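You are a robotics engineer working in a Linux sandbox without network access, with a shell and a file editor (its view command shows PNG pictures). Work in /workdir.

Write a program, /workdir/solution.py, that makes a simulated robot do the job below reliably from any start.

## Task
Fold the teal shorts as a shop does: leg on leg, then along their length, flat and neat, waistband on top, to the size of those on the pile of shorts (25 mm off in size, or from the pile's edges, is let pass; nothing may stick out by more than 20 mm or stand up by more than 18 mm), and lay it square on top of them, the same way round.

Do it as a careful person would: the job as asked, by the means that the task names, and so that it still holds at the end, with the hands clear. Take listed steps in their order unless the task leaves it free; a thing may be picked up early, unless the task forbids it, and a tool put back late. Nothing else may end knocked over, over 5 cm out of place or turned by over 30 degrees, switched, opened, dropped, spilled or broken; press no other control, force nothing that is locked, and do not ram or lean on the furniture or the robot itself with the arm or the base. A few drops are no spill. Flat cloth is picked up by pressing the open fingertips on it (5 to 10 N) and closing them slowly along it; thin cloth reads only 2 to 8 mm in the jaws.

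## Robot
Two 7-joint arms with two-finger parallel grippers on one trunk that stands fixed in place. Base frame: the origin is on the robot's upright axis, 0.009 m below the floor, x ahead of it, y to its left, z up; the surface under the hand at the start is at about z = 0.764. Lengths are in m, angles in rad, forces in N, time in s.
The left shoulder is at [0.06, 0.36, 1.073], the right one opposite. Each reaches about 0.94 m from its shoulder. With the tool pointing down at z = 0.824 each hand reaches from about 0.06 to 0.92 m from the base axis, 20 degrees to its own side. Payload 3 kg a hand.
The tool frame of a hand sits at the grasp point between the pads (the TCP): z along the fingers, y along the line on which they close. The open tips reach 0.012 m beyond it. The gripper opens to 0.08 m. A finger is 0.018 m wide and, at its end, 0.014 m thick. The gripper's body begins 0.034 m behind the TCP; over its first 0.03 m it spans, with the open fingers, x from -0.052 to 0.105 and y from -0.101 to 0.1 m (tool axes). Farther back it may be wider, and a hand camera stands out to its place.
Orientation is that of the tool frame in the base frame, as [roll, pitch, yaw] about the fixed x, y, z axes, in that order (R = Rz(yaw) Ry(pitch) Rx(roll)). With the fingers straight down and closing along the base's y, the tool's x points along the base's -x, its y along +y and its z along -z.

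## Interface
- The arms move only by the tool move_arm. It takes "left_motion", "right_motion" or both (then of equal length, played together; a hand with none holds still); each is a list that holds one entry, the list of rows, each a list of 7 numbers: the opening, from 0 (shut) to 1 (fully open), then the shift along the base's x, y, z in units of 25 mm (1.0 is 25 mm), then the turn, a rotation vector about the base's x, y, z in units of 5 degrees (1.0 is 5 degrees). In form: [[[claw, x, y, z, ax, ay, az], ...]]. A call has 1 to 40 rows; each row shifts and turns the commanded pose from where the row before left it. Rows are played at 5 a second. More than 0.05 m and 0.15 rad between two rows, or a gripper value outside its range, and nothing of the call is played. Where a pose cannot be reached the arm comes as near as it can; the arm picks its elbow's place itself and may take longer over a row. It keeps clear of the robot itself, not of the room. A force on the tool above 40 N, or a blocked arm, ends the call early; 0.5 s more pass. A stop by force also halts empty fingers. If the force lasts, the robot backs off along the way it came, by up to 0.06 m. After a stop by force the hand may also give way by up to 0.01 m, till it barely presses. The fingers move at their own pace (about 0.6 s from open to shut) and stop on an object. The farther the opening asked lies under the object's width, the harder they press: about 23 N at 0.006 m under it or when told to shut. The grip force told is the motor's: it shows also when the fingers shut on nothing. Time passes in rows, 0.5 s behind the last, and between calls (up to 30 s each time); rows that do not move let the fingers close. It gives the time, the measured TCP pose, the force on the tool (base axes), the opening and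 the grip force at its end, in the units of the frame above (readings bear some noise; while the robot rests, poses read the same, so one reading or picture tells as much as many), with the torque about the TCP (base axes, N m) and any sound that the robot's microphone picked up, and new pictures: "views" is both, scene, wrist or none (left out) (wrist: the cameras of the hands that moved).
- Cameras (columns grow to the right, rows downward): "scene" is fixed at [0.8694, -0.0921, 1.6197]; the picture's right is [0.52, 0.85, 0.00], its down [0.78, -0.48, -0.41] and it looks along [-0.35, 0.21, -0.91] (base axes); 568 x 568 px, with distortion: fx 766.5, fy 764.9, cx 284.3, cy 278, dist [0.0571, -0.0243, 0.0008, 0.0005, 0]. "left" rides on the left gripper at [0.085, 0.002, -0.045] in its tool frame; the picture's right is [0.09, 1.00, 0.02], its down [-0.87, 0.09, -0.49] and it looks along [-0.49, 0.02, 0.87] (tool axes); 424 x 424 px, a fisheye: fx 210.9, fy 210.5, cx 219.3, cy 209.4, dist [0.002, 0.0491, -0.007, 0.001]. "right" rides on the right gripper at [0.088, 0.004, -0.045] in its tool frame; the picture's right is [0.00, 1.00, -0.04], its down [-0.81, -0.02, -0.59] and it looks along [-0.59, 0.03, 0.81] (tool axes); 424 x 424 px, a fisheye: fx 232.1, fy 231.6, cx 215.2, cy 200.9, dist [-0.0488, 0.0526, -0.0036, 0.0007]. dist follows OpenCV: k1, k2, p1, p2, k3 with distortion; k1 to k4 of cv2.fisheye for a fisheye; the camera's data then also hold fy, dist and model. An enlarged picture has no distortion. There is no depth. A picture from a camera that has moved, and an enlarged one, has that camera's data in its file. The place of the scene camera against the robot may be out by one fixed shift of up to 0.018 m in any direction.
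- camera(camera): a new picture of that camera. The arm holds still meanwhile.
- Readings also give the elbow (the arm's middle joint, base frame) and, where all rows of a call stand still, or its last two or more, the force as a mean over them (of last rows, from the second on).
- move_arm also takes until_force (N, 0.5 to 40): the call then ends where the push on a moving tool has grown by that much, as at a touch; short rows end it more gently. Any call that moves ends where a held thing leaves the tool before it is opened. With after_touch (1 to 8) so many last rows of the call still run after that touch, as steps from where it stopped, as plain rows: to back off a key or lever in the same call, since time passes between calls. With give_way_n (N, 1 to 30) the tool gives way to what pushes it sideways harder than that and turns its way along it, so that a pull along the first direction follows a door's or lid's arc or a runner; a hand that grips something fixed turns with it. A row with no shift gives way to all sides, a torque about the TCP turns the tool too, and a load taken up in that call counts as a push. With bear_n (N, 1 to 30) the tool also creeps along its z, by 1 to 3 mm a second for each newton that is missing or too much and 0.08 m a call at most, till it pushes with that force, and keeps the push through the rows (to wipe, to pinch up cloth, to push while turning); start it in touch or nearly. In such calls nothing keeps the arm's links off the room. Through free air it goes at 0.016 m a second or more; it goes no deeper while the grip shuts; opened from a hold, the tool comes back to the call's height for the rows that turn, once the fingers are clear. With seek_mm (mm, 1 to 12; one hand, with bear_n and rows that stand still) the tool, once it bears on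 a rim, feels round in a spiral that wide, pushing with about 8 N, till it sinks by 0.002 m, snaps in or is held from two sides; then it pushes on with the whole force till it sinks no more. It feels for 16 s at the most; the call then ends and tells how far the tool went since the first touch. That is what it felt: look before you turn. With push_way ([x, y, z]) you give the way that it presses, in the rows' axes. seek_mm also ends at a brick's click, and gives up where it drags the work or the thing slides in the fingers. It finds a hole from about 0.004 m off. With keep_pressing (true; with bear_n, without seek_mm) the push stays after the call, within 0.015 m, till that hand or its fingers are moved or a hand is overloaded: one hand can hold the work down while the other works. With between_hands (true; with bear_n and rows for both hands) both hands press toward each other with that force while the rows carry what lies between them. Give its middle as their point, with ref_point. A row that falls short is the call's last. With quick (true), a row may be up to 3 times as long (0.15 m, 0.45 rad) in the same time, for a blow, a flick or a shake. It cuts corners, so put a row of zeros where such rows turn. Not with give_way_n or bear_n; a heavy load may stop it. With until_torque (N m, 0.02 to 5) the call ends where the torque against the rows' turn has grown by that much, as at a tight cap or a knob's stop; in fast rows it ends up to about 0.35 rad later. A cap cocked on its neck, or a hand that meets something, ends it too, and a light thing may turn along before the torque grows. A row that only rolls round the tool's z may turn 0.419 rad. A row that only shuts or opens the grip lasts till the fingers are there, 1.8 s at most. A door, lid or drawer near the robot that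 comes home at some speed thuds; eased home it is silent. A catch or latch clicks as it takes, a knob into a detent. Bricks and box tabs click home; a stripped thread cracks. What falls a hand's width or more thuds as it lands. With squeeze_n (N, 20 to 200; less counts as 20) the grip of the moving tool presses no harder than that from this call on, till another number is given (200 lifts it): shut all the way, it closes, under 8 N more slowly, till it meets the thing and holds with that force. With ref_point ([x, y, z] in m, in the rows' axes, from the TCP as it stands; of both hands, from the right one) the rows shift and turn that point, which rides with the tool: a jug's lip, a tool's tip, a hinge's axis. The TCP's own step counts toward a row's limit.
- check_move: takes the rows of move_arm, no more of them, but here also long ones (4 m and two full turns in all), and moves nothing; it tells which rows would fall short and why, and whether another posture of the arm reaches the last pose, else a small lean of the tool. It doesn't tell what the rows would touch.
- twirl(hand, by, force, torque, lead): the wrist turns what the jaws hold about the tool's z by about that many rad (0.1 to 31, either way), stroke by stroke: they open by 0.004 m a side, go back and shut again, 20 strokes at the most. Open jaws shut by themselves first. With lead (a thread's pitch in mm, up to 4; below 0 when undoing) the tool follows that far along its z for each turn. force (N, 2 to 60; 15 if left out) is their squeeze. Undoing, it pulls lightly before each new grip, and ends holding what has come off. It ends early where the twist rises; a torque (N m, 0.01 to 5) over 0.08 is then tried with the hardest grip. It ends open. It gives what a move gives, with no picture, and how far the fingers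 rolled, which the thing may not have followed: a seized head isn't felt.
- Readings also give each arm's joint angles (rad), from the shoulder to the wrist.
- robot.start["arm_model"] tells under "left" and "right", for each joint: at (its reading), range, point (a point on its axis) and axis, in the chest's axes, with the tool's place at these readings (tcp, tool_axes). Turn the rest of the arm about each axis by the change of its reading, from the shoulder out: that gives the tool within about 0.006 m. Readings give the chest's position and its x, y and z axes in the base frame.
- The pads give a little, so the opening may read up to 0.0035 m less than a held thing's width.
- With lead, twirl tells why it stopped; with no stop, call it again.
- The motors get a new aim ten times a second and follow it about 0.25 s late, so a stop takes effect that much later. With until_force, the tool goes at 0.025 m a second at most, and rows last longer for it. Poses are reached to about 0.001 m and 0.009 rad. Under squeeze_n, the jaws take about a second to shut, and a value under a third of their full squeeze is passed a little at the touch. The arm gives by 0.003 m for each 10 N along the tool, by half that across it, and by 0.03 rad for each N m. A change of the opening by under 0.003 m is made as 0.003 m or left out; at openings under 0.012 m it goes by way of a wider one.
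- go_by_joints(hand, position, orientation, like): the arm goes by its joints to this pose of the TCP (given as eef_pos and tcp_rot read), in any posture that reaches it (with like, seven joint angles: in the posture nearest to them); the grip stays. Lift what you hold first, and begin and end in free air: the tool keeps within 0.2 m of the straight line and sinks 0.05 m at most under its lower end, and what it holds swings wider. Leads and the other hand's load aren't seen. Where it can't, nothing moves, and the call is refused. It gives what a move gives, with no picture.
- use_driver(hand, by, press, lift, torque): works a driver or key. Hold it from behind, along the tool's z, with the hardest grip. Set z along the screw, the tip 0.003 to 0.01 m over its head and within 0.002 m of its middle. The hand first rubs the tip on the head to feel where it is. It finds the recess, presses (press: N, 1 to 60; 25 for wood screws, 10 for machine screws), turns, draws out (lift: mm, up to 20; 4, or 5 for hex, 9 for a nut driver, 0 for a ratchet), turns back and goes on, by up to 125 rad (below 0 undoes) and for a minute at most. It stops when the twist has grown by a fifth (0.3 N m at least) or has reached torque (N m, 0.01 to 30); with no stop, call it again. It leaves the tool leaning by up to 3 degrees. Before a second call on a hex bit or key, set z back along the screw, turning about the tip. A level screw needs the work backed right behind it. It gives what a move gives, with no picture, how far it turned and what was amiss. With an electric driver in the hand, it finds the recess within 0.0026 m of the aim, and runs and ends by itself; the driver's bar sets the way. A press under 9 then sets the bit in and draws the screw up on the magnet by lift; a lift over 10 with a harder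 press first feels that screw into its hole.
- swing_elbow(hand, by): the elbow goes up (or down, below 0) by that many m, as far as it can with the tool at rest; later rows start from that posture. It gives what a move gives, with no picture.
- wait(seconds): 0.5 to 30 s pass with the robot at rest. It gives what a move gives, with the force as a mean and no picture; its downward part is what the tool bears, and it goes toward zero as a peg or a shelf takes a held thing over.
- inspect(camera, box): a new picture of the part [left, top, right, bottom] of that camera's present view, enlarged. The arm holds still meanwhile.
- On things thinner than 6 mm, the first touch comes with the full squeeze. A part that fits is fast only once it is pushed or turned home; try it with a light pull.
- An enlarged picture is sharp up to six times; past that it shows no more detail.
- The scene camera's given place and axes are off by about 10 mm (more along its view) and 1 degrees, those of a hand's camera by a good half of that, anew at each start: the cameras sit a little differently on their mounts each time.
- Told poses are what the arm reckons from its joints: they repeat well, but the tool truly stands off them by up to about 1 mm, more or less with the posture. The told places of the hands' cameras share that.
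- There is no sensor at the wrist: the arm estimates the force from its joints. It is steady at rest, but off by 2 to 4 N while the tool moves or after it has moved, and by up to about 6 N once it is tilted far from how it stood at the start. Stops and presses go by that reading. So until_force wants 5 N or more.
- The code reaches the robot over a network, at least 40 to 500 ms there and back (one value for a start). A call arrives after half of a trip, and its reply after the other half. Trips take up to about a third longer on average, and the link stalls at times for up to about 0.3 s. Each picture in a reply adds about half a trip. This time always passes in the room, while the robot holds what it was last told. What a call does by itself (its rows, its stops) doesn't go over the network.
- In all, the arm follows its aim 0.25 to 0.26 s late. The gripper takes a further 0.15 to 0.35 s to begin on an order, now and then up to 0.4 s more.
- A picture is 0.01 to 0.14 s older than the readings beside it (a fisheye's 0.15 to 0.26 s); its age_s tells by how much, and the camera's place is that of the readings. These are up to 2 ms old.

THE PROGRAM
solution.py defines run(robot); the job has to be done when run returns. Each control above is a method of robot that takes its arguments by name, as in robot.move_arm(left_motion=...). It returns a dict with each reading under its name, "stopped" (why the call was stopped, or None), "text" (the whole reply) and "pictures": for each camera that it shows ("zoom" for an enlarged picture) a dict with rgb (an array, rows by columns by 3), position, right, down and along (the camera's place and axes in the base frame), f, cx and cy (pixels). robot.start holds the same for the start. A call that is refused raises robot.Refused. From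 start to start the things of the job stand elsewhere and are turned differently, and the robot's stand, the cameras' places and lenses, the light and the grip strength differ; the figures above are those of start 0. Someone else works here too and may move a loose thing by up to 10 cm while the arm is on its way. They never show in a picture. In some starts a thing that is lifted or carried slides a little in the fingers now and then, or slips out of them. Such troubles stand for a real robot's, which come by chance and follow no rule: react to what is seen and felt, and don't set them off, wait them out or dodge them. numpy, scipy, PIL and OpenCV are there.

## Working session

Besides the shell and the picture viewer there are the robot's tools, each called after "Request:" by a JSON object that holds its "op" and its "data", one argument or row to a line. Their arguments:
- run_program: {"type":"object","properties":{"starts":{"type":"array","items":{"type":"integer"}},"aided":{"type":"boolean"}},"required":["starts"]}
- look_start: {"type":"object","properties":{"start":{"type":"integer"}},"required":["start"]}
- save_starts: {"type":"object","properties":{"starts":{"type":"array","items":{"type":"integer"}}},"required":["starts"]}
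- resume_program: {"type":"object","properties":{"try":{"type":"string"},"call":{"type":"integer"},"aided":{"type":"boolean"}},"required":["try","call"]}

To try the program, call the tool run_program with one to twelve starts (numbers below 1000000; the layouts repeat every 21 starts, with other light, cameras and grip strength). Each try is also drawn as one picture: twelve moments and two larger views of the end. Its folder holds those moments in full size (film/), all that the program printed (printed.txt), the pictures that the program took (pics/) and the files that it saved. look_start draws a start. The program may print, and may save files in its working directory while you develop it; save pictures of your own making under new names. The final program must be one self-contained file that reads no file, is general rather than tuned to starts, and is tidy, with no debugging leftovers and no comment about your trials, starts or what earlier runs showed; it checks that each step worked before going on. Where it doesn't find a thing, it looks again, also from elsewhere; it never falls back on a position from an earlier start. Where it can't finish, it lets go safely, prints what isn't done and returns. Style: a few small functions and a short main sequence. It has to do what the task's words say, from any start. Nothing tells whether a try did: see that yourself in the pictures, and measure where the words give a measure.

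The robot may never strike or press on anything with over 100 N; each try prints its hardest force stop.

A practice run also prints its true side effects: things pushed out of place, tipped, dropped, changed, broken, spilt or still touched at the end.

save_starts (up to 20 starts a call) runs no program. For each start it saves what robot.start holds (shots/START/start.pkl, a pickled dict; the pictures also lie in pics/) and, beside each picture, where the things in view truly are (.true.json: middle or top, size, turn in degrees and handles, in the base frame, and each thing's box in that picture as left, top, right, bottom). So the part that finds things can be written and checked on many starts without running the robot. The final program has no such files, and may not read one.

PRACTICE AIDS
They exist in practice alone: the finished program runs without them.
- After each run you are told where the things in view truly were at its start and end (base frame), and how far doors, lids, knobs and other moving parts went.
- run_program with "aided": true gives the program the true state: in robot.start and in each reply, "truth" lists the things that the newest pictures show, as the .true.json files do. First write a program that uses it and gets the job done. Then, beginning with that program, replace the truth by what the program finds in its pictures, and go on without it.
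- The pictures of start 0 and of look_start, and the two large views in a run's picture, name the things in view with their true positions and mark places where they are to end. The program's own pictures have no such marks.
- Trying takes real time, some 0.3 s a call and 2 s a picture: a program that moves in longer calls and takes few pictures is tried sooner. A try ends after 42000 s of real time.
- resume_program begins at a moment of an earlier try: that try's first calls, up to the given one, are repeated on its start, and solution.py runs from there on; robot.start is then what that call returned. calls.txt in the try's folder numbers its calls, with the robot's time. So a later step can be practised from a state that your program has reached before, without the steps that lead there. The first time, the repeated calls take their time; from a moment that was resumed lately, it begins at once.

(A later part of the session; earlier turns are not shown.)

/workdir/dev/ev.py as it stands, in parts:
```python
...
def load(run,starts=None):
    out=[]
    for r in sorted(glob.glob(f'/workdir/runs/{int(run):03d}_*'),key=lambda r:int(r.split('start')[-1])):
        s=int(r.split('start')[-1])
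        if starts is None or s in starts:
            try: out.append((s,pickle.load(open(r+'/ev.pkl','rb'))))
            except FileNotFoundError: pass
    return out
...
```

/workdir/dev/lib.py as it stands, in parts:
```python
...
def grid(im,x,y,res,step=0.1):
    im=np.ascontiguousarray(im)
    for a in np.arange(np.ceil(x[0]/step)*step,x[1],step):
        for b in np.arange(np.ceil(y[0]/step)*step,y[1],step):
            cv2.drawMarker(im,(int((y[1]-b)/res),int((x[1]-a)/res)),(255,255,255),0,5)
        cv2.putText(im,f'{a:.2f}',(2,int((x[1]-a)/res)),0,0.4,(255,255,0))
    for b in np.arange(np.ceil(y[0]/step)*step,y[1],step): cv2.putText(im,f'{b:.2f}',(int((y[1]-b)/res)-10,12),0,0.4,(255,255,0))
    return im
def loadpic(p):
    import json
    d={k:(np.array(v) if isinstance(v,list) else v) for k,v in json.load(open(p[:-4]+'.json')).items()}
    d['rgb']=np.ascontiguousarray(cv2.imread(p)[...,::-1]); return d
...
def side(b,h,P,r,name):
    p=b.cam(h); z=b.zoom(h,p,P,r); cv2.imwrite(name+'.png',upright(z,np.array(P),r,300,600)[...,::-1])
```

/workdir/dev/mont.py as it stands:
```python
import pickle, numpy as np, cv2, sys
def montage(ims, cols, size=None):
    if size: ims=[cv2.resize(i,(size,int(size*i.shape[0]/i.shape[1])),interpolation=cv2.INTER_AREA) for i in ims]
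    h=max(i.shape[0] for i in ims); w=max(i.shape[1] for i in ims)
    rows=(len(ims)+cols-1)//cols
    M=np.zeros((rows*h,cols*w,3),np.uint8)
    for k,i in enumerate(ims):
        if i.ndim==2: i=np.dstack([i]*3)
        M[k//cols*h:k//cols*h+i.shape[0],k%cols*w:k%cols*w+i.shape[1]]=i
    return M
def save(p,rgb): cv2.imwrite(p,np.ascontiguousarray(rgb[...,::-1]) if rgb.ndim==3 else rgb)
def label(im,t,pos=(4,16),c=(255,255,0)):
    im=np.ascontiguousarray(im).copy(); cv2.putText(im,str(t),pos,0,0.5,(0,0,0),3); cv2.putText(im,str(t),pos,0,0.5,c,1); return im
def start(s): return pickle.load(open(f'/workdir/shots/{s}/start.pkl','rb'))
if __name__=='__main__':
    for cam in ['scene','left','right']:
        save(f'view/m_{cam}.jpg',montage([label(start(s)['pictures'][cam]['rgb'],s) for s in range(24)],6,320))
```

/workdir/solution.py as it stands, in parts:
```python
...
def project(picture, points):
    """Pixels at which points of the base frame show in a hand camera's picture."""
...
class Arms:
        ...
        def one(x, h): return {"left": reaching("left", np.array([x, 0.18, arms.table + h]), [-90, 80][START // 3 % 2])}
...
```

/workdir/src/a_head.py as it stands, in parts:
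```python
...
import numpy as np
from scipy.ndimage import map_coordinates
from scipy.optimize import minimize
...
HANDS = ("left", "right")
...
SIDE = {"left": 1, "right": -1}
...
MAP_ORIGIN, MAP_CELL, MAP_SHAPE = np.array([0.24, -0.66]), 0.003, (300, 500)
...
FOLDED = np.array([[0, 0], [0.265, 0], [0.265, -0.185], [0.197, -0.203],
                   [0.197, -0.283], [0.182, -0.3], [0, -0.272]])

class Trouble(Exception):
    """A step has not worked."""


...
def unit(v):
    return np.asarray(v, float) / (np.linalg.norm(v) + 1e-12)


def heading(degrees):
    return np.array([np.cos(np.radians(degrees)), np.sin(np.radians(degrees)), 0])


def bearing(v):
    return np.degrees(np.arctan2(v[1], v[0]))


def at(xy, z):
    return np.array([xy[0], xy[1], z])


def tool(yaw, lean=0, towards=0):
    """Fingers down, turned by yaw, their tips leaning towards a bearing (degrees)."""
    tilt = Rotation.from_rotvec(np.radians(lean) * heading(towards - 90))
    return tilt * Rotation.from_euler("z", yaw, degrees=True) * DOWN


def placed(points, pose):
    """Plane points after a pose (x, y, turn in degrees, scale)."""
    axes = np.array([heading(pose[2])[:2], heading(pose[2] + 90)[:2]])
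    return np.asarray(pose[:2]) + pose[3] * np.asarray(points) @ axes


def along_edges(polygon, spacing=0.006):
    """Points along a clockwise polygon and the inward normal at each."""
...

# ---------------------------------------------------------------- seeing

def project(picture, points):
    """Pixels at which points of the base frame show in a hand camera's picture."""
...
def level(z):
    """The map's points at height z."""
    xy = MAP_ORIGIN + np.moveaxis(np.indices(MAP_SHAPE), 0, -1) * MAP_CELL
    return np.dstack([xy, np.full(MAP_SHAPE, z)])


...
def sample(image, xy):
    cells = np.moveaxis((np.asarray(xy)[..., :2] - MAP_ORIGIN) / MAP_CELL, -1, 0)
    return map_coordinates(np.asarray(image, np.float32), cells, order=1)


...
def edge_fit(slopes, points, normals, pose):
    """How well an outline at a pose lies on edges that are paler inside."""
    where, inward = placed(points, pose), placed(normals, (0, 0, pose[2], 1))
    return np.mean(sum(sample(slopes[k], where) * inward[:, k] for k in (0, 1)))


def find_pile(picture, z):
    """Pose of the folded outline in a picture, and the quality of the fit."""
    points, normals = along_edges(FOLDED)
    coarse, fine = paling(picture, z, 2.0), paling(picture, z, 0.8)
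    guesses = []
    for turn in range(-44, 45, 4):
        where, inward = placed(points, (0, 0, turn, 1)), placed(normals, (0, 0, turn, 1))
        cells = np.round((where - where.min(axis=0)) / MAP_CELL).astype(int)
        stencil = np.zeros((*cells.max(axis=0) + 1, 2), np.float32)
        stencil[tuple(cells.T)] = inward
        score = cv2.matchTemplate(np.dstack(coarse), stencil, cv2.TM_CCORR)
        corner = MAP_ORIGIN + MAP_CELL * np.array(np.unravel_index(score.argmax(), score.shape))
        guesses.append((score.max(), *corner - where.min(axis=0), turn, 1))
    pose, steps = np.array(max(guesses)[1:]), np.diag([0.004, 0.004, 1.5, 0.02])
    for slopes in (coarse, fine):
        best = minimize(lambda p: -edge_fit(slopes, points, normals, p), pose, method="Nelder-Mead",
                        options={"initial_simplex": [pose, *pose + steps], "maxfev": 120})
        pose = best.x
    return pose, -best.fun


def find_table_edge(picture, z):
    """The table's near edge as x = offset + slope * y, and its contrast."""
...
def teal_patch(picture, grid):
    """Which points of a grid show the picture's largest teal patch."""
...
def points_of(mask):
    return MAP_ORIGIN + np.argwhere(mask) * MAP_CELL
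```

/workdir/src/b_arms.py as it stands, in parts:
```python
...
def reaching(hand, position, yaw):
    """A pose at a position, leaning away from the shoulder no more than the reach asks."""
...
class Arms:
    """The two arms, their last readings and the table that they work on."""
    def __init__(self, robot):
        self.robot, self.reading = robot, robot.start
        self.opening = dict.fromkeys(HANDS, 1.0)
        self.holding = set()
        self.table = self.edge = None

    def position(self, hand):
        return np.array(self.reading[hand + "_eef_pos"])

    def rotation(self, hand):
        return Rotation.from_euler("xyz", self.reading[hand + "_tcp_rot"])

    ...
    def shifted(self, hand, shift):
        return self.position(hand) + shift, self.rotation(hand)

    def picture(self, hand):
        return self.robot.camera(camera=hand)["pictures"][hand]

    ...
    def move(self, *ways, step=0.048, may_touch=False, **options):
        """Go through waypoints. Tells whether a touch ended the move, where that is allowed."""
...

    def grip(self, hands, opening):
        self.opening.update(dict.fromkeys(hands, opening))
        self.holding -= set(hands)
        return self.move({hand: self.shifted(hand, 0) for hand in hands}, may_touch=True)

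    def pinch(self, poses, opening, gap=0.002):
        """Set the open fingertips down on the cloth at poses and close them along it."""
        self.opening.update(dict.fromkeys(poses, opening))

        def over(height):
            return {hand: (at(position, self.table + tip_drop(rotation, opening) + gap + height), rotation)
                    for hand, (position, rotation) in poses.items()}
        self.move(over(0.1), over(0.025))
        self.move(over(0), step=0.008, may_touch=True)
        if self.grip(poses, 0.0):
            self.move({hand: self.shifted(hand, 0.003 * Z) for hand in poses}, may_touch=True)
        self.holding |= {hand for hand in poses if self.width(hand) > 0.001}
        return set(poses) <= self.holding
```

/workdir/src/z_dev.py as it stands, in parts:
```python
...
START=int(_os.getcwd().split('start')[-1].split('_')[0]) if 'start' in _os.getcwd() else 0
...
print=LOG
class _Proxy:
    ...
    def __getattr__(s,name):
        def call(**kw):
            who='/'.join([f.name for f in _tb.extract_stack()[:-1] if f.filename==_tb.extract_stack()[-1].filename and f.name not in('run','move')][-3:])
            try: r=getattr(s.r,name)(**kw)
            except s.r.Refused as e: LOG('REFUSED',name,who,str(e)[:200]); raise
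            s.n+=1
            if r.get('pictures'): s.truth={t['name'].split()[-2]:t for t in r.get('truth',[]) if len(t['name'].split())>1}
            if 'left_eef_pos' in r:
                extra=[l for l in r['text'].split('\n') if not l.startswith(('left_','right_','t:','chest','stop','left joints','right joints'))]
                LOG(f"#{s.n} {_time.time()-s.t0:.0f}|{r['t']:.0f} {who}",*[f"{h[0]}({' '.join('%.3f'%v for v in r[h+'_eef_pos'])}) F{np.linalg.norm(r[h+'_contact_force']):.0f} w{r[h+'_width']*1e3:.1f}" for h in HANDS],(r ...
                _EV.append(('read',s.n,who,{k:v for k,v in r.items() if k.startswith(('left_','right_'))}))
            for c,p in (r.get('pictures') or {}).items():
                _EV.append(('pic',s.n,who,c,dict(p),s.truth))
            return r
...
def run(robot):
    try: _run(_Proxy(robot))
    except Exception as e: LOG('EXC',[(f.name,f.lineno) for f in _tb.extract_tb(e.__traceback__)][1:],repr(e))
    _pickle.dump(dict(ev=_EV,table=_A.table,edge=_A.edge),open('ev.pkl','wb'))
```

View /workdir/view/a.jpg

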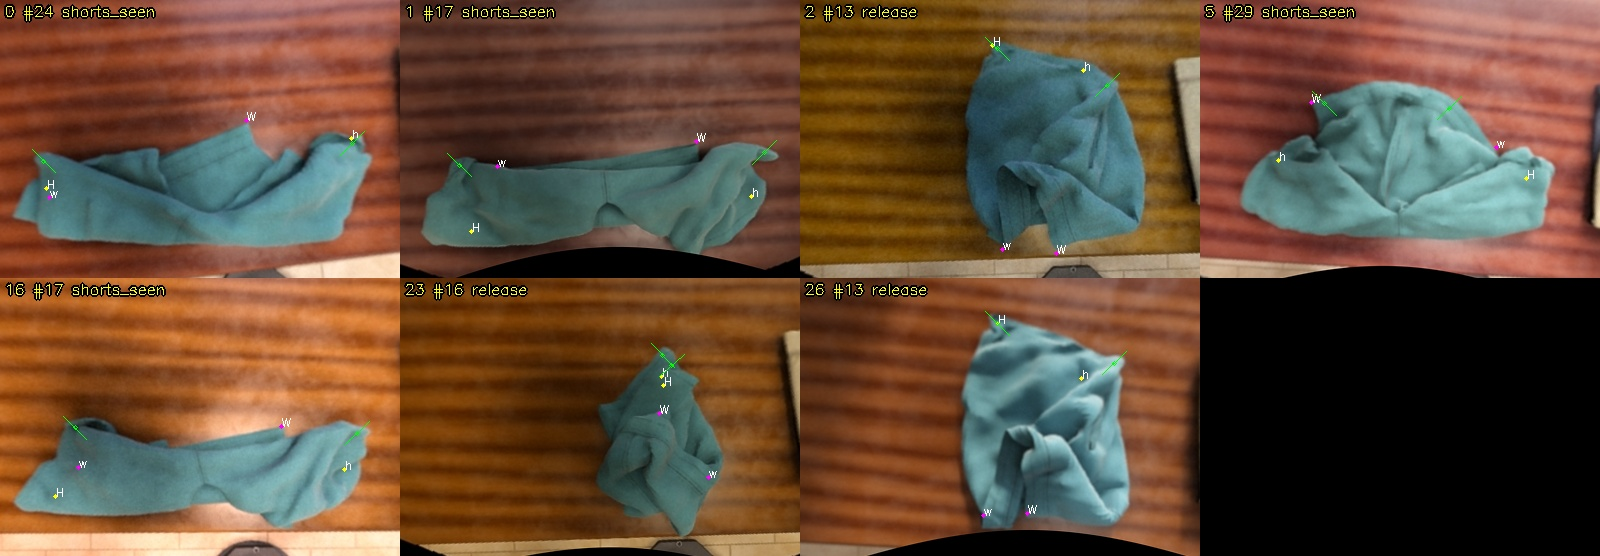

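```bash
cd /workdir && python - <<'E'
s=open('src/a_head.py').read()
s=s.replace('''

class Trouble''','''
# Outline of open shorts from the middle of the waistband, in the same directions.
OPEN = np.array([[0, 0.183], [0, -0.183], [-0.04, -0.185], [-0.44, -0.283], [-0.47, -0.035],
                 [-0.29, 0], [-0.47, 0.035], [-0.44, 0.283], [-0.04, 0.185]])
PILE_HEIGHT = 0.031


class Trouble''',1).replace("]])\n\n# Outline of open","]])\n# Outline of open")
s=s.replace("from scipy.ndimage import map_coordinates","from scipy.ndimage import distance_transform_edt, map_coordinates")
s=s.replace('''    pose, steps = np.array(max(guesses)[1:]), np.diag([0.004, 0.004, 1.5, 0.02])
    for slopes in (coarse, fine):
        best = minimize(lambda p: -edge_fit(slopes, points, normals, p), pose, method="Nelder-Mead",
                        options={"initial_simplex": [pose, *pose + steps], "maxfev": 120})
        pose = best.x
    return pose, -best.fun
''','''    pose = refined(max(guesses)[1:], lambda p: -edge_fit(coarse, points, normals, p))
    pose = refined(pose, lambda p: -edge_fit(fine, points, normals, p))
    return pose, edge_fit(fine, points, normals, pose)
''')
s=s.replace('''

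# ---------------------------------------------------------------- seeing''','''

def refined(pose, cost):
    """The pose of least cost near a first guess."""
    simplex = [pose, *pose + np.diag([0.005, 0.005, 2, 0.02])]
    return minimize(cost, pose, method="Nelder-Mead", options={"initial_simplex": simplex, "maxfev": 150}).x


# ---------------------------------------------------------------- seeing''')
s+='''
def corner(cloth, towards, depth):
    """The point that lies by depth inside the cloth's outermost corner towards a bearing."""
    tip = cloth[(cloth @ heading(towards)[:2]).argmax()]
    around = cloth[np.linalg.norm(cloth - tip, axis=1) < 0.045]
    return tip + depth * unit(around.mean(axis=0) - tip)


def outside(mask):
    """Map of the distance to a patch's outline, below zero inside it."""
    return MAP_CELL * np.where(mask, 0.5 - distance_transform_edt(mask), distance_transform_edt(~mask) - 0.5)

'''
open('src/a_head.py','w').write(s)
s=open('src/b_arms.py').read()
s=s.replace("self.table = self.edge = None","self.table = self.edge = self.pile = None")
s=s.replace('''    def grip(self''','''    def swing(self, hand, pose, posture):
        """Go to a pose by the joints, in a posture like the given one."""
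        self.reading = self.robot.go_by_joints(hand=hand, position=pose[0].tolist(), like=list(posture),
                                               orientation=pose[1].as_euler("xyz").tolist())

    def grip(self''')
s=s.replace('''    def picture(self, hand):''','''    def raised(self, hands, height):
        return {hand: self.shifted(hand, height * Z) for hand in hands}

    def over(self, hand, xy, height, yaw=0):
        return reaching(hand, at(xy, self.table + height), yaw)

    def span(self):
        return np.linalg.norm(self.position("left") - self.position("right"))

    def shorts(self, hand, height=0.01):
        """Map of the teal shorts as a hand's camera sees them now."""
        return teal_patch(self.picture(hand), level(self.table + height))

    def picture(self, hand):''')
s=s.replace("def over(height):","def above(height):").replace("over(0.1), over(0.025)","above(0.1), above(0.025)").replace("self.move(over(0),","self.move(above(0),")
open('src/b_arms.py','w').write(s)
s=open('src/z_dev.py').read()
s=s.replace("edge=_A.edge)","edge=_A.edge,pile=_A.pile)").replace("not in('run','move')","not in('run','move','picture','_p')")
open('src/z_dev.py','w').write(s)
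E
cat > src/c_job.py <<'E'

# ---------------------------------------------------------------- the job

ELBOW_OUT = [-0.3, 1.2, 1.2, 1.3, -1.1, 1.4, -2.4]


def edge_x(arms, y):
    return arms.edge[0] + arms.edge[1] * y


def beside_pile(arms):
    """The y at which the free part of the table begins."""
    return max(-0.06, placed(FOLDED, arms.pile)[:, 1].max())


def survey(arms):
    """Find the table's height by touch, and its edge and the pile by sight."""
    arms.table = 0.76
    arms.move({"left": arms.over("left", (0.52, 0.28), 0.38), "right": arms.over("right", (0.66, -0.25), 0.36)})
    picture = arms.picture("left")
    cloth = points_of(teal_patch(picture, level(arms.table)))
    spot = (0.62, cloth[:, 1].max() + 0.16)
    arms.move({"left": arms.over("left", spot, 0.2)}, {"left": arms.over("left", spot, 0.035)})
    if not arms.move({"left": arms.over("left", spot, -0.03)}, step=0.002, until_force=5, may_touch=True):
        raise Trouble("the table was not felt")
    arms.table = arms.position("left")[2] - 0.012
    arms.edge = find_table_edge(picture, arms.table)[0]
    arms.move(arms.raised(["left"], 0.15))
    arms.pile = find_pile(arms.picture("right"), arms.table + PILE_HEIGHT)[0]


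def overview(arms, xy):
    arms.move({"left": arms.over("left", xy, 0.36), "right": arms.over("right", (0.58, -0.12), 0.25, 45)})
    return arms.shorts("left")


def let_go(arms, hands, opening=0.6):
    arms.grip(hands, opening)
    arms.move({hand: reaching(hand, arms.position(hand) + 0.1 * Z, 0)[:1] + (arms.rotation(hand),) for hand in hands})


def take_corners(arms, cloth, bearings, opening, depth):
    """Pinch the cloth's outermost corners towards two bearings, each after a close look."""
    spots = {hand: corner(cloth, bearings[hand], depth) for hand in HANDS}
    yaws = {hand: bearings[hand] - 90 * SIDE[hand] for hand in HANDS}
    for attempt in range(3):
        hands = [hand for hand in HANDS if hand not in arms.holding]
        arms.move({hand: arms.over(hand, spots[hand], 0.2, yaws[hand]) for hand in hands})
        for hand in hands:
            spots[hand] = corner(points_of(arms.shorts(hand)), bearings[hand], depth + 0.008 * attempt)
        if arms.pinch({hand: arms.over(hand, spots[hand], 0.01, yaws[hand]) for hand in hands}, opening):
            return
        let_go(arms, set(hands) - arms.holding)
    raise Trouble("a corner could not be pinched")


def abreast(arms, x, y, height, span):
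    """Both hands side by side, their pads facing the robot."""
    return {hand: arms.over(hand, (x, y + SIDE[hand] * span / 2), height, -80 * SIDE[hand]) for hand in HANDS}


def stretch(arms, y):
    """Lift the cloth by both hands and part them till it is taut. Gives their distance."""
    arms.move(arms.raised(HANDS, 0.15), abreast(arms, 0.58, y, 0.52, max(0.2, arms.span() - 0.04)))
    arms.move(abreast(arms, 0.58, y, 0.52, 0.66), step=0.005, until_force=5, may_touch=True)
    print("span", arms.span())
    return arms.span()


def lay_out(arms, y, span):
    """Lay the hanging cloth down away from the robot, its lowest edge nearest."""
    edge = edge_x(arms, y)
    path = [(edge - 0.02, 0.55), (edge + 0.02, 0.42), (edge + 0.08, 0.29), (0.72, 0.15), (0.85, 0.09)]
    arms.move(*[abreast(arms, x, y, height, span) for x, height in path], step=0.04)
    let_go(arms, HANDS)


def draw_over_edge(arms, y, span):
    """Draw the shorts by the waist over the table's edge, which smooths them."""
    edge = edge_x(arms, y)
    path = [(edge - 0.07, 0.54), (edge - 0.07, 0.09), (edge + 0.16, 0.065), (edge + 0.335, 0.05)]
    arms.move(*[abreast(arms, x, y, height, span) for x, height in path], step=0.04)
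    let_go(arms, HANDS, 0.5)


def find_open_shorts(arms, mask):
    """Pose of the waistband's middle if the shorts lie open with it far from the robot."""
    cloth, distance = points_of(mask), outside(mask)
    left, right = corner(cloth, 35, 0), corner(cloth, -35, 0)
    pose = (*(left + right) / 2, bearing(left - right) - 90, 1)
    points = along_edges(OPEN)[0]
    x, y = placed(points, pose).T
    points = points[x > edge_x(arms, y) + 0.02]
    pose = refined(pose, lambda p: np.mean(np.minimum(abs(sample(distance, placed(points, p))), 0.03)))
    errors = abs(sample(distance, placed(points, pose)))
    print("open", pose, np.percentile(errors, [50, 90, 95, 100]))
    return pose if np.percentile(errors, 90) < 0.015 and abs(pose[3] - 1) < 0.1 else None


def spread(arms):
    """Regrasp and lay out the shorts till they lie open on the table. Gives their pose."""
    free = beside_pile(arms)
    mask = overview(arms, (0.7, free + 0.25))
    by_ends = True
    for _ in range(3):
        if by_ends:
            take_corners(arms, points_of(mask), {"left": 100, "right": -145}, 0.55, 0.016)
        else:
            take_corners(arms, points_of(mask), {"left": 140, "right": -140}, 0.6, 0.02)
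        span = stretch(arms, free + 0.25)
        if not by_ends and 0.3 < span < 0.39:
            draw_over_edge(arms, free + 0.24, span - 0.01)
            mask = overview(arms, (0.7, free + 0.24))
            pose = find_open_shorts(arms, mask)
            if pose is not None:
                return pose
            raise Trouble("not open")
        lay_out(arms, free + 0.27, span - 0.03)
        mask = overview(arms, (0.7, free + 0.27))
        by_ends = False
    raise Trouble("the shorts could not be spread out")


def fold_leg_on_leg(arms, pose):
    """Lift the open shorts by their centre line and lay them on one side. The left hand keeps its hold."""
    waist, crotch = placed([[-0.018, -0.008], [-0.268, -0.004]], pose)
    arms.swing("left", arms.over("left", waist, 0.15, pose[2] - 179), ELBOW_OUT)
    poses = {"left": arms.over("left", waist, 0.01, pose[2] - 179), "right": arms.over("right", crotch, 0.01, pose[2])}
    if not arms.pinch(poses, 0.5):
        raise Trouble("the centre line could not be pinched")
    span, free, x = arms.span(), beside_pile(arms), edge_x(arms, pose[1]) + 0.25

    def line(dx, y, height, rise=0.0):
        far = np.array([x + dx, y, 0])
        return {"left": arms.over("left", far, height, -168),
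                "right": arms.over("right", far - span * heading(12), height + rise, 12)}
    end = max(0.27, free + 0.25)
    arms.move(arms.raised(HANDS, 0.15), line(0.04, end - 0.19, 0.24))
    arms.move(line(0.035, end - 0.17, 0.17, 0.03), line(0, end, 0.035, 0.025), step=0.04)
    let_go(arms, ["right"], 0.5)


def take_folded_waist(arms):
    """Pinch both waist corners with the right hand while the left one holds the waist's fold."""
    fold = arms.position("left")
    arms.move({"left": (fold, tool(-100)), "right": arms.over("right", fold + [-0.05, -0.2, 0], 0.2, 80)})
    cloth = points_of(arms.shorts("right"))
    tip = corner(cloth[np.linalg.norm(cloth - fold[:2], axis=1) < 0.23], -30, 0)
    along = bearing(fold[:2] + [0.018, 0] - tip)
    spot = at(tip, 0) + 0.032 * heading(along) + 0.015 * heading(along + 90)
    print("corner", tip - fold[:2], along)
    if not arms.pinch({"right": (spot, tool(along, 17, along))}, 0.8, 0.002):
        raise Trouble("the waist corners could not be pinched")


def lay_on_pile(arms):
    """Hang the shorts by the folded waist, trail the legs onto the pile and fold the waist back over them."""
    span = np.linalg.norm((arms.position("left") - arms.position("right"))[:2]) + 0.012
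    turn = arms.pile[2]
    print("waist span", span)

    def pair(along, height, left, right):
        spots = placed([[along, -0.012], [along, -0.012 - span]], (*arms.pile[:3], 1))
        z = arms.table + PILE_HEIGHT + height
        return {"left": (at(spots[0], z), tool(turn - 84, *left)), "right": (at(spots[1], z), tool(turn + 90, *right))}
    inward = (25, turn - 90), (25, turn + 90)
    arms.move(arms.raised(HANDS, 0.1), pair(0, 0.5, *inward), pair(0.19, 0.49, (62, -36), (50, 20)), views="both")
    arms.move(pair(0.21, 0.44, (62, -36), (50, 20)), pair(0.12, 0.33, (45, -36), (25, 40)), pair(0, 0.22, *inward),
              pair(-0.195, 0.06, *inward), step=0.03, views="both")
    arms.move(pair(-0.1, 0.15, *inward), pair(0.02, 0.19, *inward), pair(0.14, 0.16, (32, -50), (25, 80)),
              pair(0.2, 0.09, (45, -45), (25, 70)), pair(0.22, 0.055, (48, -45), (25, 70)), step=0.03, views="both")
    arms.grip(HANDS, 0.4)
    arms.move(pair(0.22, 0.14, (50, -45), (28, 70)))
    middle = placed([[0.13, -0.14]], arms.pile)[0]
    arms.move({"left": arms.over("left", middle + [-0.05, 0.4], 0.25, -80), "right": arms.over("right", middle, 0.3, 90)})
    arms.shorts("right")


def run(robot):
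    arms = Arms(robot)
    survey(arms)
    fold_leg_on_leg(arms, spread(arms))
    take_folded_waist(arms)
    lay_on_pile(arms)
E
cat > mk.sh <<'E'
cd /workdir; cat src/a_head.py src/b_arms.py src/c_job.py $1 src/z_dev.py > solution.py; python -c "import solution"; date
E
cat > dev/sum.sh <<'E'
for r in $(ls -d /workdir/runs/$(printf %03d $1)_* | sort -t t -k3 -n); do echo ${r##*start}: $(grep -v '^#' $r/log.txt | cut -c1-200) $(grep -o '[a-z]* hand out of reach,.*' $r/log.txt | sed 's/hand out of reach, approached as far as the arm can//' | cut -c1-170); done
E
sh mk.sh
```

```text
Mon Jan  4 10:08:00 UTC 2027
```

```bash
cd /workdir && python - <<'E'
s=open('src/c_job.py').read()
s=s.replace('''def take_corners(arms, cloth, bearings, opening, depth):''','''def take_corners(arms, cloth, bearings, yaws, opening, depth):''')
s=s.replace('''    yaws = {hand: bearings[hand] - 90 * SIDE[hand] for hand in HANDS}\n''','')
s=s.replace('''"right": -145}, 0.55''','''"right": -145}, [{"left": -30, "right": 30}, {"left": -170, "right": 125}][START % 2], 0.5''')
s=s.replace('''"right": -140}, 0.6''','''"right": -140}, {"left": -130, "right": 130}, 0.6''')
open('src/c_job.py','w').write(s)
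E
sh mk.sh
```

```text
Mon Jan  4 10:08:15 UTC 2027
```

Request:
{"op": "run_program", "data": {
  "starts": [0,1,2,3,4,5,8,12,13,15,17,18],
  "aided": true
}}

```text
start 0: the program ran to its end; ended at 112 s after 47 calls; force stops 0; side effects: none; picture: runs/037_start0/film.png
truly, at the start (base frame, m): teal shorts middle [0.714, 0.171, 0.796], its own corners (two of the hem, then the upper outer ends) [[0.661, 0.204, 0.765], [0.694, 0.098, 0.765], [0.673, 0.078, 0.789], [0.618, 0.202, 0.768]], the middle of its top edge [0.716, 0.085, 0.809], 19% lying open; folded beige shorts middle [0.74, -0.243, 0.787]; folded blue shorts middle [0.736, -0.25, 0.771]
truly, at the end (base frame, m): teal shorts middle [0.618, 0.166, 0.76], its own corners (two of the hem, then the upper outer ends) [[0.401, 0.413, 0.706], [0.48, -0.109, 0.689], [0.852, 0.019, 0.791], [0.807, 0.341, 0.783]], the middle of its top edge [0.846, 0.195, 0.765], 80% lying open; folded beige shorts middle [0.74, -0.243, 0.787]; folded blue shorts middle [0.736, -0.25, 0.771]

start 1: the program ran to its end; ended at 111 s after 47 calls; force stops 0; side effects: none; picture: runs/037_start1/film.png
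truly, at the start (base frame, m): teal shorts middle [0.695, 0.125, 0.778], its own corners (two of the hem, then the upper outer ends) [[0.644, 0.16, 0.747], [0.673, 0.052, 0.747], [0.651, 0.033, 0.772], [0.601, 0.159, 0.751]], the middle of its top edge [0.694, 0.039, 0.791], 19% lying open; folded beige shorts middle [0.712, -0.297, 0.769]; folded blue shorts middle [0.708, -0.304, 0.754]
truly, at the end (base frame, m): teal shorts middle [0.612, 0.164, 0.75], its own corners (two of the hem, then the upper outer ends) [[0.386, 0.37, 0.687], [0.464, -0.15, 0.763], [0.709, 0.024, 0.757], [0.721, 0.363, 0.775]], the middle of its top edge [0.708, 0.212, 0.755], 75% lying open; folded beige shorts middle [0.712, -0.297, 0.769]; folded blue shorts middle [0.708, -0.304, 0.754]

start 2: the program ran to its end; ended at 118 s after 47 calls; force stops 0; side effects: none; picture: runs/037_start2/film.png
truly, at the start (base frame, m): teal shorts middle [0.72, 0.203, 0.794], its own corners (two of the hem, then the upper outer ends) [[0.67, 0.241, 0.763], [0.694, 0.132, 0.763], [0.671, 0.114, 0.788], [0.627, 0.242, 0.767]], the middle of its top edge [0.714, 0.117, 0.808], 19% lying open; folded beige shorts middle [0.72, -0.212, 0.785]; folded blue shorts middle [0.715, -0.218, 0.77]
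truly, at the end (base frame, m): teal shorts middle [0.757, 0.206, 0.769], its own corners (two of the hem, then the upper outer ends) [[0.555, 0.473, 0.764], [0.598, -0.054, 0.764], [0.829, 0.013, 0.773], [0.788, 0.389, 0.775]], the middle of its top edge [0.792, 0.205, 0.77], 71% lying open; folded beige shorts middle [0.72, -0.212, 0.785]; folded blue shorts middle [0.715, -0.218, 0.77]

start 3: the program ran to its end; ended at 104 s after 47 calls; force stops 0; side effects: none; picture: runs/037_start3/film.png
truly, at the start (base frame, m): teal shorts middle [0.692, 0.186, 0.792], its own corners (two of the hem, then the upper outer ends) [[0.642, 0.224, 0.761], [0.665, 0.115, 0.761], [0.643, 0.097, 0.785], [0.599, 0.226, 0.764]], the middle of its top edge [0.686, 0.1, 0.805], 19% lying open; folded beige shorts middle [0.673, -0.227, 0.783]; folded blue shorts middle [0.669, -0.233, 0.768]
truly, at the end (base frame, m): teal shorts middle [0.667, 0.222, 0.772], its own corners (two of the hem, then the upper outer ends) [[0.569, 0.354, 0.763], [0.458, 0.087, 0.762], [0.769, 0.09, 0.805], [0.889, 0.261, 0.772]], the middle of its top edge [0.806, 0.158, 0.773], 60% lying open; folded beige shorts middle [0.673, -0.227, 0.783]; folded blue shorts middle [0.669, -0.233, 0.768]

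start 4: the program ran to its end; ended at 108 s after 47 calls; force stops 0; side effects: none; picture: runs/037_start4/film.png
truly, at the start (base frame, m): teal shorts middle [0.704, 0.277, 0.777], its own corners (two of the hem, then the upper outer ends) [[0.652, 0.312, 0.746], [0.682, 0.205, 0.747], [0.66, 0.186, 0.771], [0.609, 0.311, 0.75]], the middle of its top edge [0.703, 0.191, 0.791], 19% lying open; folded beige shorts middle [0.724, -0.132, 0.768]; folded blue shorts middle [0.72, -0.138, 0.753]
truly, at the end (base frame, m): teal shorts middle [0.636, 0.239, 0.751], its own corners (two of the hem, then the upper outer ends) [[0.41, 0.423, 0.662], [0.531, -0.063, 0.771], [0.706, 0.123, 0.766], [0.785, 0.468, 0.792]], the middle of its top edge [0.747, 0.313, 0.785], 72% lying open; folded beige shorts middle [0.725, -0.132, 0.768]; folded blue shorts middle [0.72, -0.138, 0.753]

start 5: the program ran to its end; ended at 82 s after 34 calls; force stops 0; side effects: none; picture: runs/037_start5/film.png
truly, at the start (base frame, m): teal shorts middle [0.698, 0.176, 0.777], its own corners (two of the hem, then the upper outer ends) [[0.652, 0.218, 0.747], [0.665, 0.108, 0.747], [0.641, 0.092, 0.771], [0.61, 0.224, 0.75]], the middle of its top edge [0.684, 0.091, 0.791], 19% lying open; folded beige shorts middle [0.662, -0.231, 0.769]; folded blue shorts middle [0.656, -0.236, 0.753]
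truly, at the end (base frame, m): teal shorts middle [0.578, 0.195, 0.743], its own corners (two of the hem, then the upper outer ends) [[0.726, 0.317, 0.747], [0.664, -0.017, 0.756], [0.417, 0.044, 0.654], [0.442, 0.344, 0.646]], the middle of its top edge [0.399, 0.192, 0.688], 61% lying open; folded beige shorts middle [0.662, -0.231, 0.769]; folded blue shorts middle [0.656, -0.236, 0.753]

start 8: the program ran to its end; ended at 75 s after 34 calls; force stops 0; side effects: none; picture: runs/037_start8/film.png
truly, at the start (base frame, m): teal shorts middle [0.713, 0.218, 0.792], its own corners (two of the hem, then the upper outer ends) [[0.666, 0.26, 0.761], [0.682, 0.149, 0.761], [0.658, 0.133, 0.785], [0.624, 0.265, 0.764]], the middle of its top edge [0.701, 0.133, 0.805], 19% lying open; folded beige shorts middle [0.656, -0.197, 0.783]; folded blue shorts middle [0.651, -0.202, 0.767]
truly, at the end (base frame, m): teal shorts middle [0.638, 0.229, 0.772], its own corners (two of the hem, then the upper outer ends) [[0.701, 0.333, 0.8], [0.673, 0.103, 0.797], [0.428, 0.19, 0.777], [0.444, 0.275, 0.783]], the middle of its top edge [0.502, 0.161, 0.77], 50% lying open; folded beige shorts middle [0.656, -0.197, 0.783]; folded blue shorts middle [0.651, -0.202, 0.767]

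start 12: the program ran to its end; ended at 111 s after 47 calls; force stops 0; side effects: none; picture: runs/037_start12/film.png
truly, at the start (base frame, m): teal shorts middle [0.661, 0.285, 0.785], its own corners (two of the hem, then the upper outer ends) [[0.61, 0.321, 0.754], [0.637, 0.213, 0.754], [0.615, 0.194, 0.778], [0.567, 0.321, 0.757]], the middle of its top edge [0.658, 0.199, 0.798], 19% lying open; folded beige shorts middle [0.646, -0.132, 0.776]; folded blue shorts middle [0.642, -0.139, 0.76]
truly, at the end (base frame, m): teal shorts middle [0.614, 0.259, 0.759], its own corners (two of the hem, then the upper outer ends) [[0.437, 0.555, 0.769], [0.403, 0.005, 0.719], [0.727, 0.051, 0.761], [0.666, 0.421, 0.766]], the middle of its top edge [0.68, 0.233, 0.759], 74% lying open; folded beige shorts middle [0.646, -0.132, 0.776]; folded blue shorts middle [0.642, -0.139, 0.76]

start 13: the program ran to its end; ended at 68 s after 34 calls; force stops 0; side effects: none; picture: runs/037_start13/film.png
truly, at the start (base frame, m): teal shorts middle [0.708, 0.164, 0.794], its own corners (two of the hem, then the upper outer ends) [[0.66, 0.205, 0.763], [0.677, 0.095, 0.763], [0.654, 0.078, 0.787], [0.618, 0.209, 0.766]], the middle of its top edge [0.697, 0.079, 0.807], 19% lying open; folded beige shorts middle [0.678, -0.238, 0.785]; folded blue shorts middle [0.673, -0.244, 0.77]
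truly, at the end (base frame, m): teal shorts middle [0.634, 0.172, 0.77], its own corners (two of the hem, then the upper outer ends) [[0.637, 0.456, 0.773], [0.678, 0.058, 0.788], [0.424, 0.154, 0.771], [0.432, 0.24, 0.77]], the middle of its top edge [0.505, 0.076, 0.789], 58% lying open; folded beige shorts middle [0.678, -0.238, 0.785]; folded blue shorts middle [0.673, -0.244, 0.77]

start 15: the program ran to its end; ended at 120 s after 47 calls; force stops 0; side effects: none; picture: runs/037_start15/film.png
truly, at the start (base frame, m): teal shorts middle [0.735, 0.173, 0.785], its own corners (two of the hem, then the upper outer ends) [[0.682, 0.207, 0.754], [0.714, 0.1, 0.754], [0.693, 0.081, 0.779], [0.639, 0.205, 0.758]], the middle of its top edge [0.736, 0.087, 0.799], 19% lying open; folded beige shorts middle [0.762, -0.229, 0.776]; folded blue shorts middle [0.758, -0.235, 0.761]
truly, at the end (base frame, m): teal shorts middle [0.793, 0.231, 0.769], its own corners (two of the hem, then the upper outer ends) [[0.637, 0.469, 0.777], [0.776, -0.033, 0.76], [0.694, 0.083, 0.772], [0.812, 0.427, 0.766]], the middle of its top edge [0.717, 0.271, 0.761], 49% lying open; folded beige shorts middle [0.762, -0.229, 0.776]; folded blue shorts middle [0.758, -0.235, 0.761]

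start 17: the program ran to its end; ended at 96 s after 43 calls; force stops 0; side effects: teal shorts is still touched; picture: runs/037_start17/film.png
truly, at the start (base frame, m): teal shorts middle [0.727, 0.288, 0.784], its own corners (two of the hem, then the upper outer ends) [[0.674, 0.322, 0.753], [0.706, 0.215, 0.753], [0.685, 0.196, 0.778], [0.631, 0.32, 0.757]], the middle of its top edge [0.728, 0.202, 0.797], 19% lying open; folded beige shorts middle [0.738, -0.134, 0.775]; folded blue shorts middle [0.733, -0.14, 0.76]
truly, at the end (base frame, m): teal shorts middle [0.796, 0.312, 0.769], its own corners (two of the hem, then the upper outer ends) [[0.761, 0.411, 0.781], [0.801, 0.044, 0.753], [0.66, 0.175, 0.758], [0.913, 0.398, 0.763]], the middle of its top edge [0.74, 0.321, 0.753], 40% lying open; folded beige shorts middle [0.738, -0.134, 0.775]; folded blue shorts middle [0.733, -0.14, 0.76]

start 18: the program ran to its end; ended at 117 s after 47 calls; force stops 0; side effects: none; picture: runs/037_start18/film.png
truly, at the start (base frame, m): teal shorts middle [0.738, 0.183, 0.781], its own corners (two of the hem, then the upper outer ends) [[0.692, 0.226, 0.75], [0.705, 0.115, 0.75], [0.681, 0.1, 0.774], [0.65, 0.232, 0.753]], the middle of its top edge [0.724, 0.098, 0.794], 19% lying open; folded beige shorts middle [0.682, -0.231, 0.772]; folded blue shorts middle [0.677, -0.237, 0.756]
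truly, at the end (base frame, m): teal shorts middle [0.701, 0.222, 0.755], its own corners (two of the hem, then the upper outer ends) [[0.454, 0.368, 0.664], [0.604, 0.001, 0.751], [0.817, 0.101, 0.756], [0.802, 0.305, 0.764]], the middle of its top edge [0.829, 0.29, 0.788], 60% lying open; folded beige shorts middle [0.682, -0.231, 0.772]; folded blue shorts middle [0.677, -0.237, 0.756]
```

```bash
cd /workdir; sh dev/sum.sh 37; python dev/ev.py 37 'f=overview' 'sl=slice(1,9)' res=0.003 cols=6 'y=(-0.15,0.65)' 'x=(0.38,0.98)'
```

```text
0: span 0.515 span 0.546 span 0.324 open [0.841, 0.19, 6.228, 1.126] [0.006, 0.022, 0.025, 0.031] EXC [('run', 479), ('spread', 414)] Trouble('not open')
1: span 0.437 span 0.441 span 0.362 open [0.768, 0.25, 5.176, 0.858] [0.003, 0.092, 0.108, 0.121] EXC [('run', 479), ('spread', 414)] Trouble('not open')
2: span 0.527 span 0.499 span 0.394 EXC [('run', 479), ('spread', 418)] Trouble('the shorts could not be spread out')
3: span 0.406 span 0.396 span 0.211 EXC [('run', 479), ('spread', 418)] Trouble('the shorts could not be spread out')
4: span 0.529 span 0.472 span 0.384 open [0.808, 0.286, 6.305, 1.015] [0.009, 0.085, 0.089, 0.097] EXC [('run', 479), ('spread', 414)] Trouble('not open')
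5: span 0.431 span 0.381 open [0.806, 0.192, -2.52, 1.054] [0.008, 0.059, 0.072, 0.096] EXC [('run', 479), ('spread', 414)] Trouble('not open')
8: span 0.4 span 0.303 open [0.835, 0.234, 1.334, 0.917] [0.012, 0.065, 0.077, 0.094] EXC [('run', 479), ('spread', 414)] Trouble('not open')
12: span 0.519 span 0.564 span 0.384 open [0.765, 0.194, -1.336, 0.933] [0.007, 0.1, 0.121, 0.125] EXC [('run', 479), ('spread', 414)] Trouble('not open')
13: span 0.254 span 0.331 open [0.832, 0.183, -2.03, 1.109] [0.019, 0.125, 0.157, 0.204] EXC [('run', 479), ('spread', 414)] Trouble('not open')
15: span 0.429 span 0.454 span 0.44 EXC [('run', 479), ('spread', 418)] Trouble('the shorts could not be spread out')
17: span 0.453 EXC [('run', 479), ('spread', 406), ('take_corners', 351)] Trouble('a corner could not be pinched')
18: span 0.526 span 0.612 span 0.269 EXC [('run', 479), ('spread', 418)] Trouble('the shorts could not be spread out')
```

View /workdir/view/a.jpg

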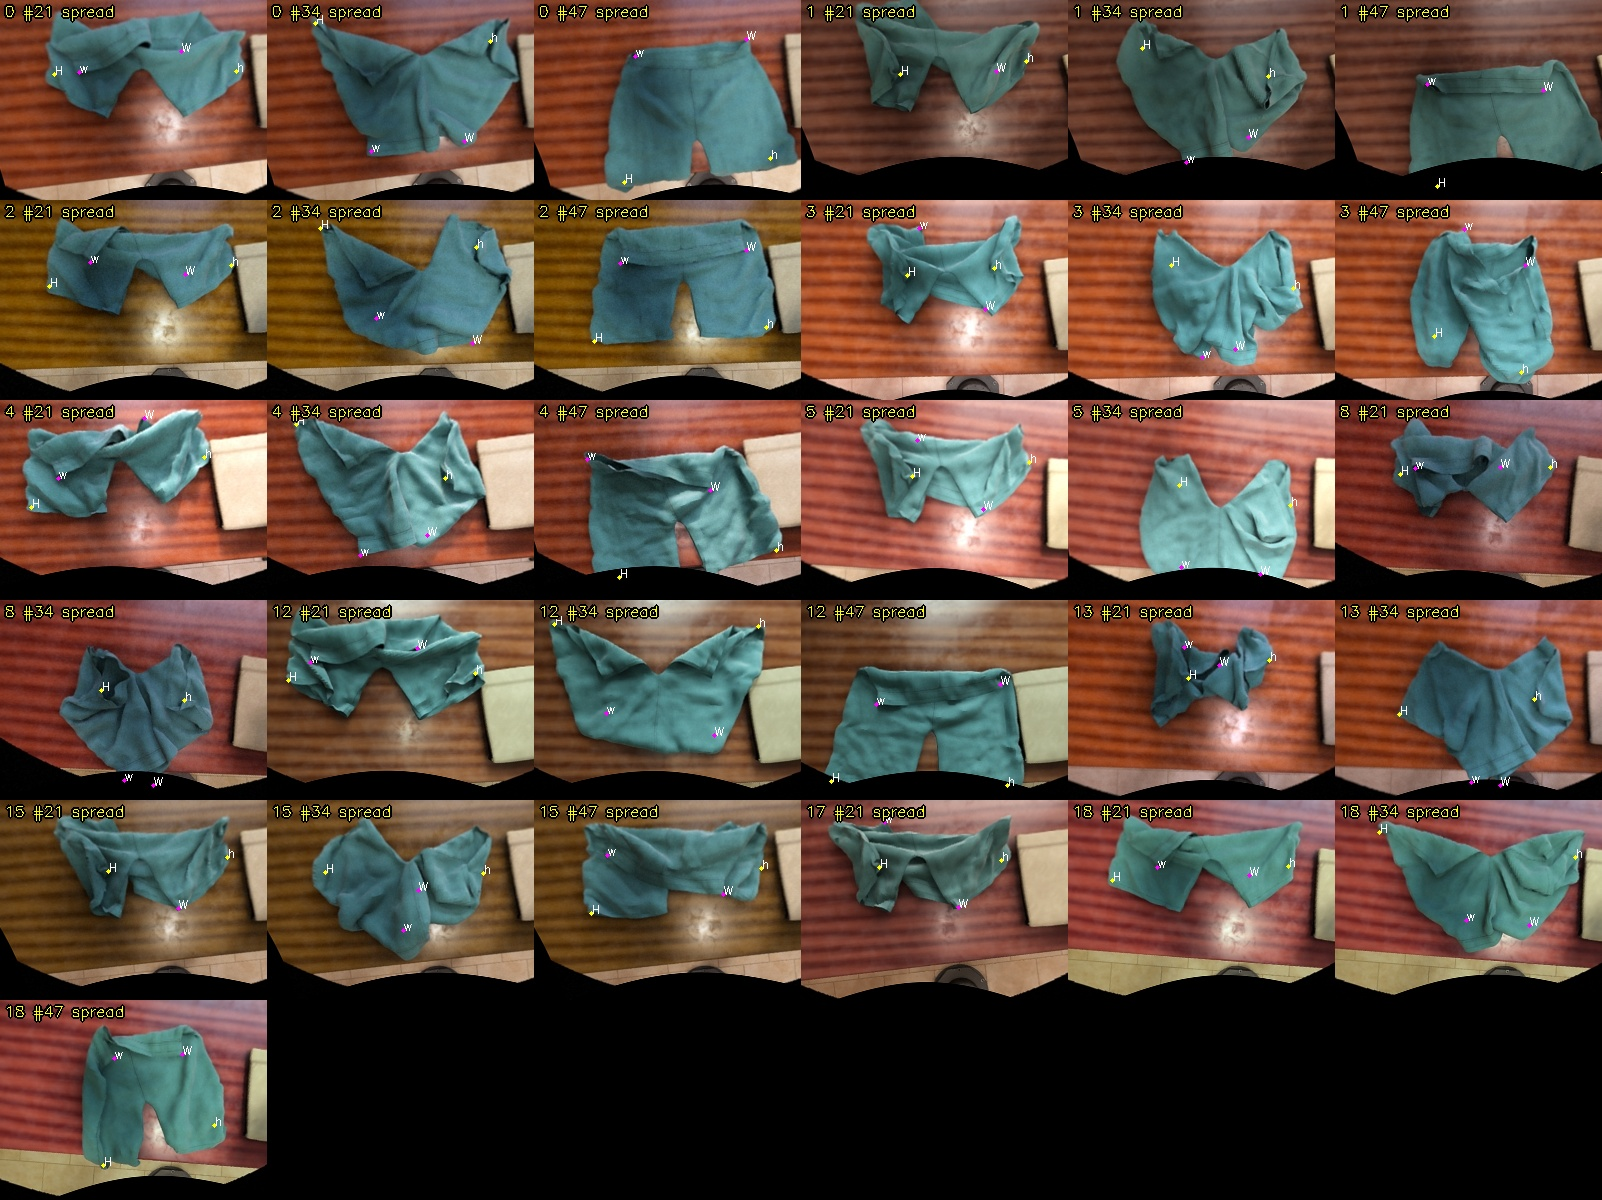

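```bash
cd /workdir && python - <<'E'
import sys; sys.path.insert(0,'/workdir/dev')
from ev import *
import solution as S
D=load(37,[0])[0][1]; e=[e for e in D['ev'] if e[0]=='pic'][-1]
ims=[]
for pic,z,pose in [(e[4],D['table']+0.008,(0.843,0.195,5,1)),(loadpic(sorted(glob.glob('runs/034*/pics/*left.png'))[-1]),0.754,(0.789,0.182,1,1))]:
    U,V=np.meshgrid(np.arange(0.05,-0.55,-0.001),np.arange(0.35,-0.35,-0.001),indexing='ij')
    P=S.placed(np.stack([U,V],-1),pose); uv=project(pic,np.dstack([P,np.full(U.shape,z)])).astype(np.float32)
    im=cv2.remap(pic['rgb'],uv,None,cv2.INTER_CUBIC); im=grid(im,(-0.55,0.05),(-0.35,0.35),0.001,0.05)
    cv2.polylines(im,[np.int32([[(0.35-b)*1e3,(0.05-a)*1e3] for a,b in S.OPEN])],True,(255,255,0)); ims.append(im)
save('view/a.jpg',montage(ims,2))
E
```

```text
(no output)
```

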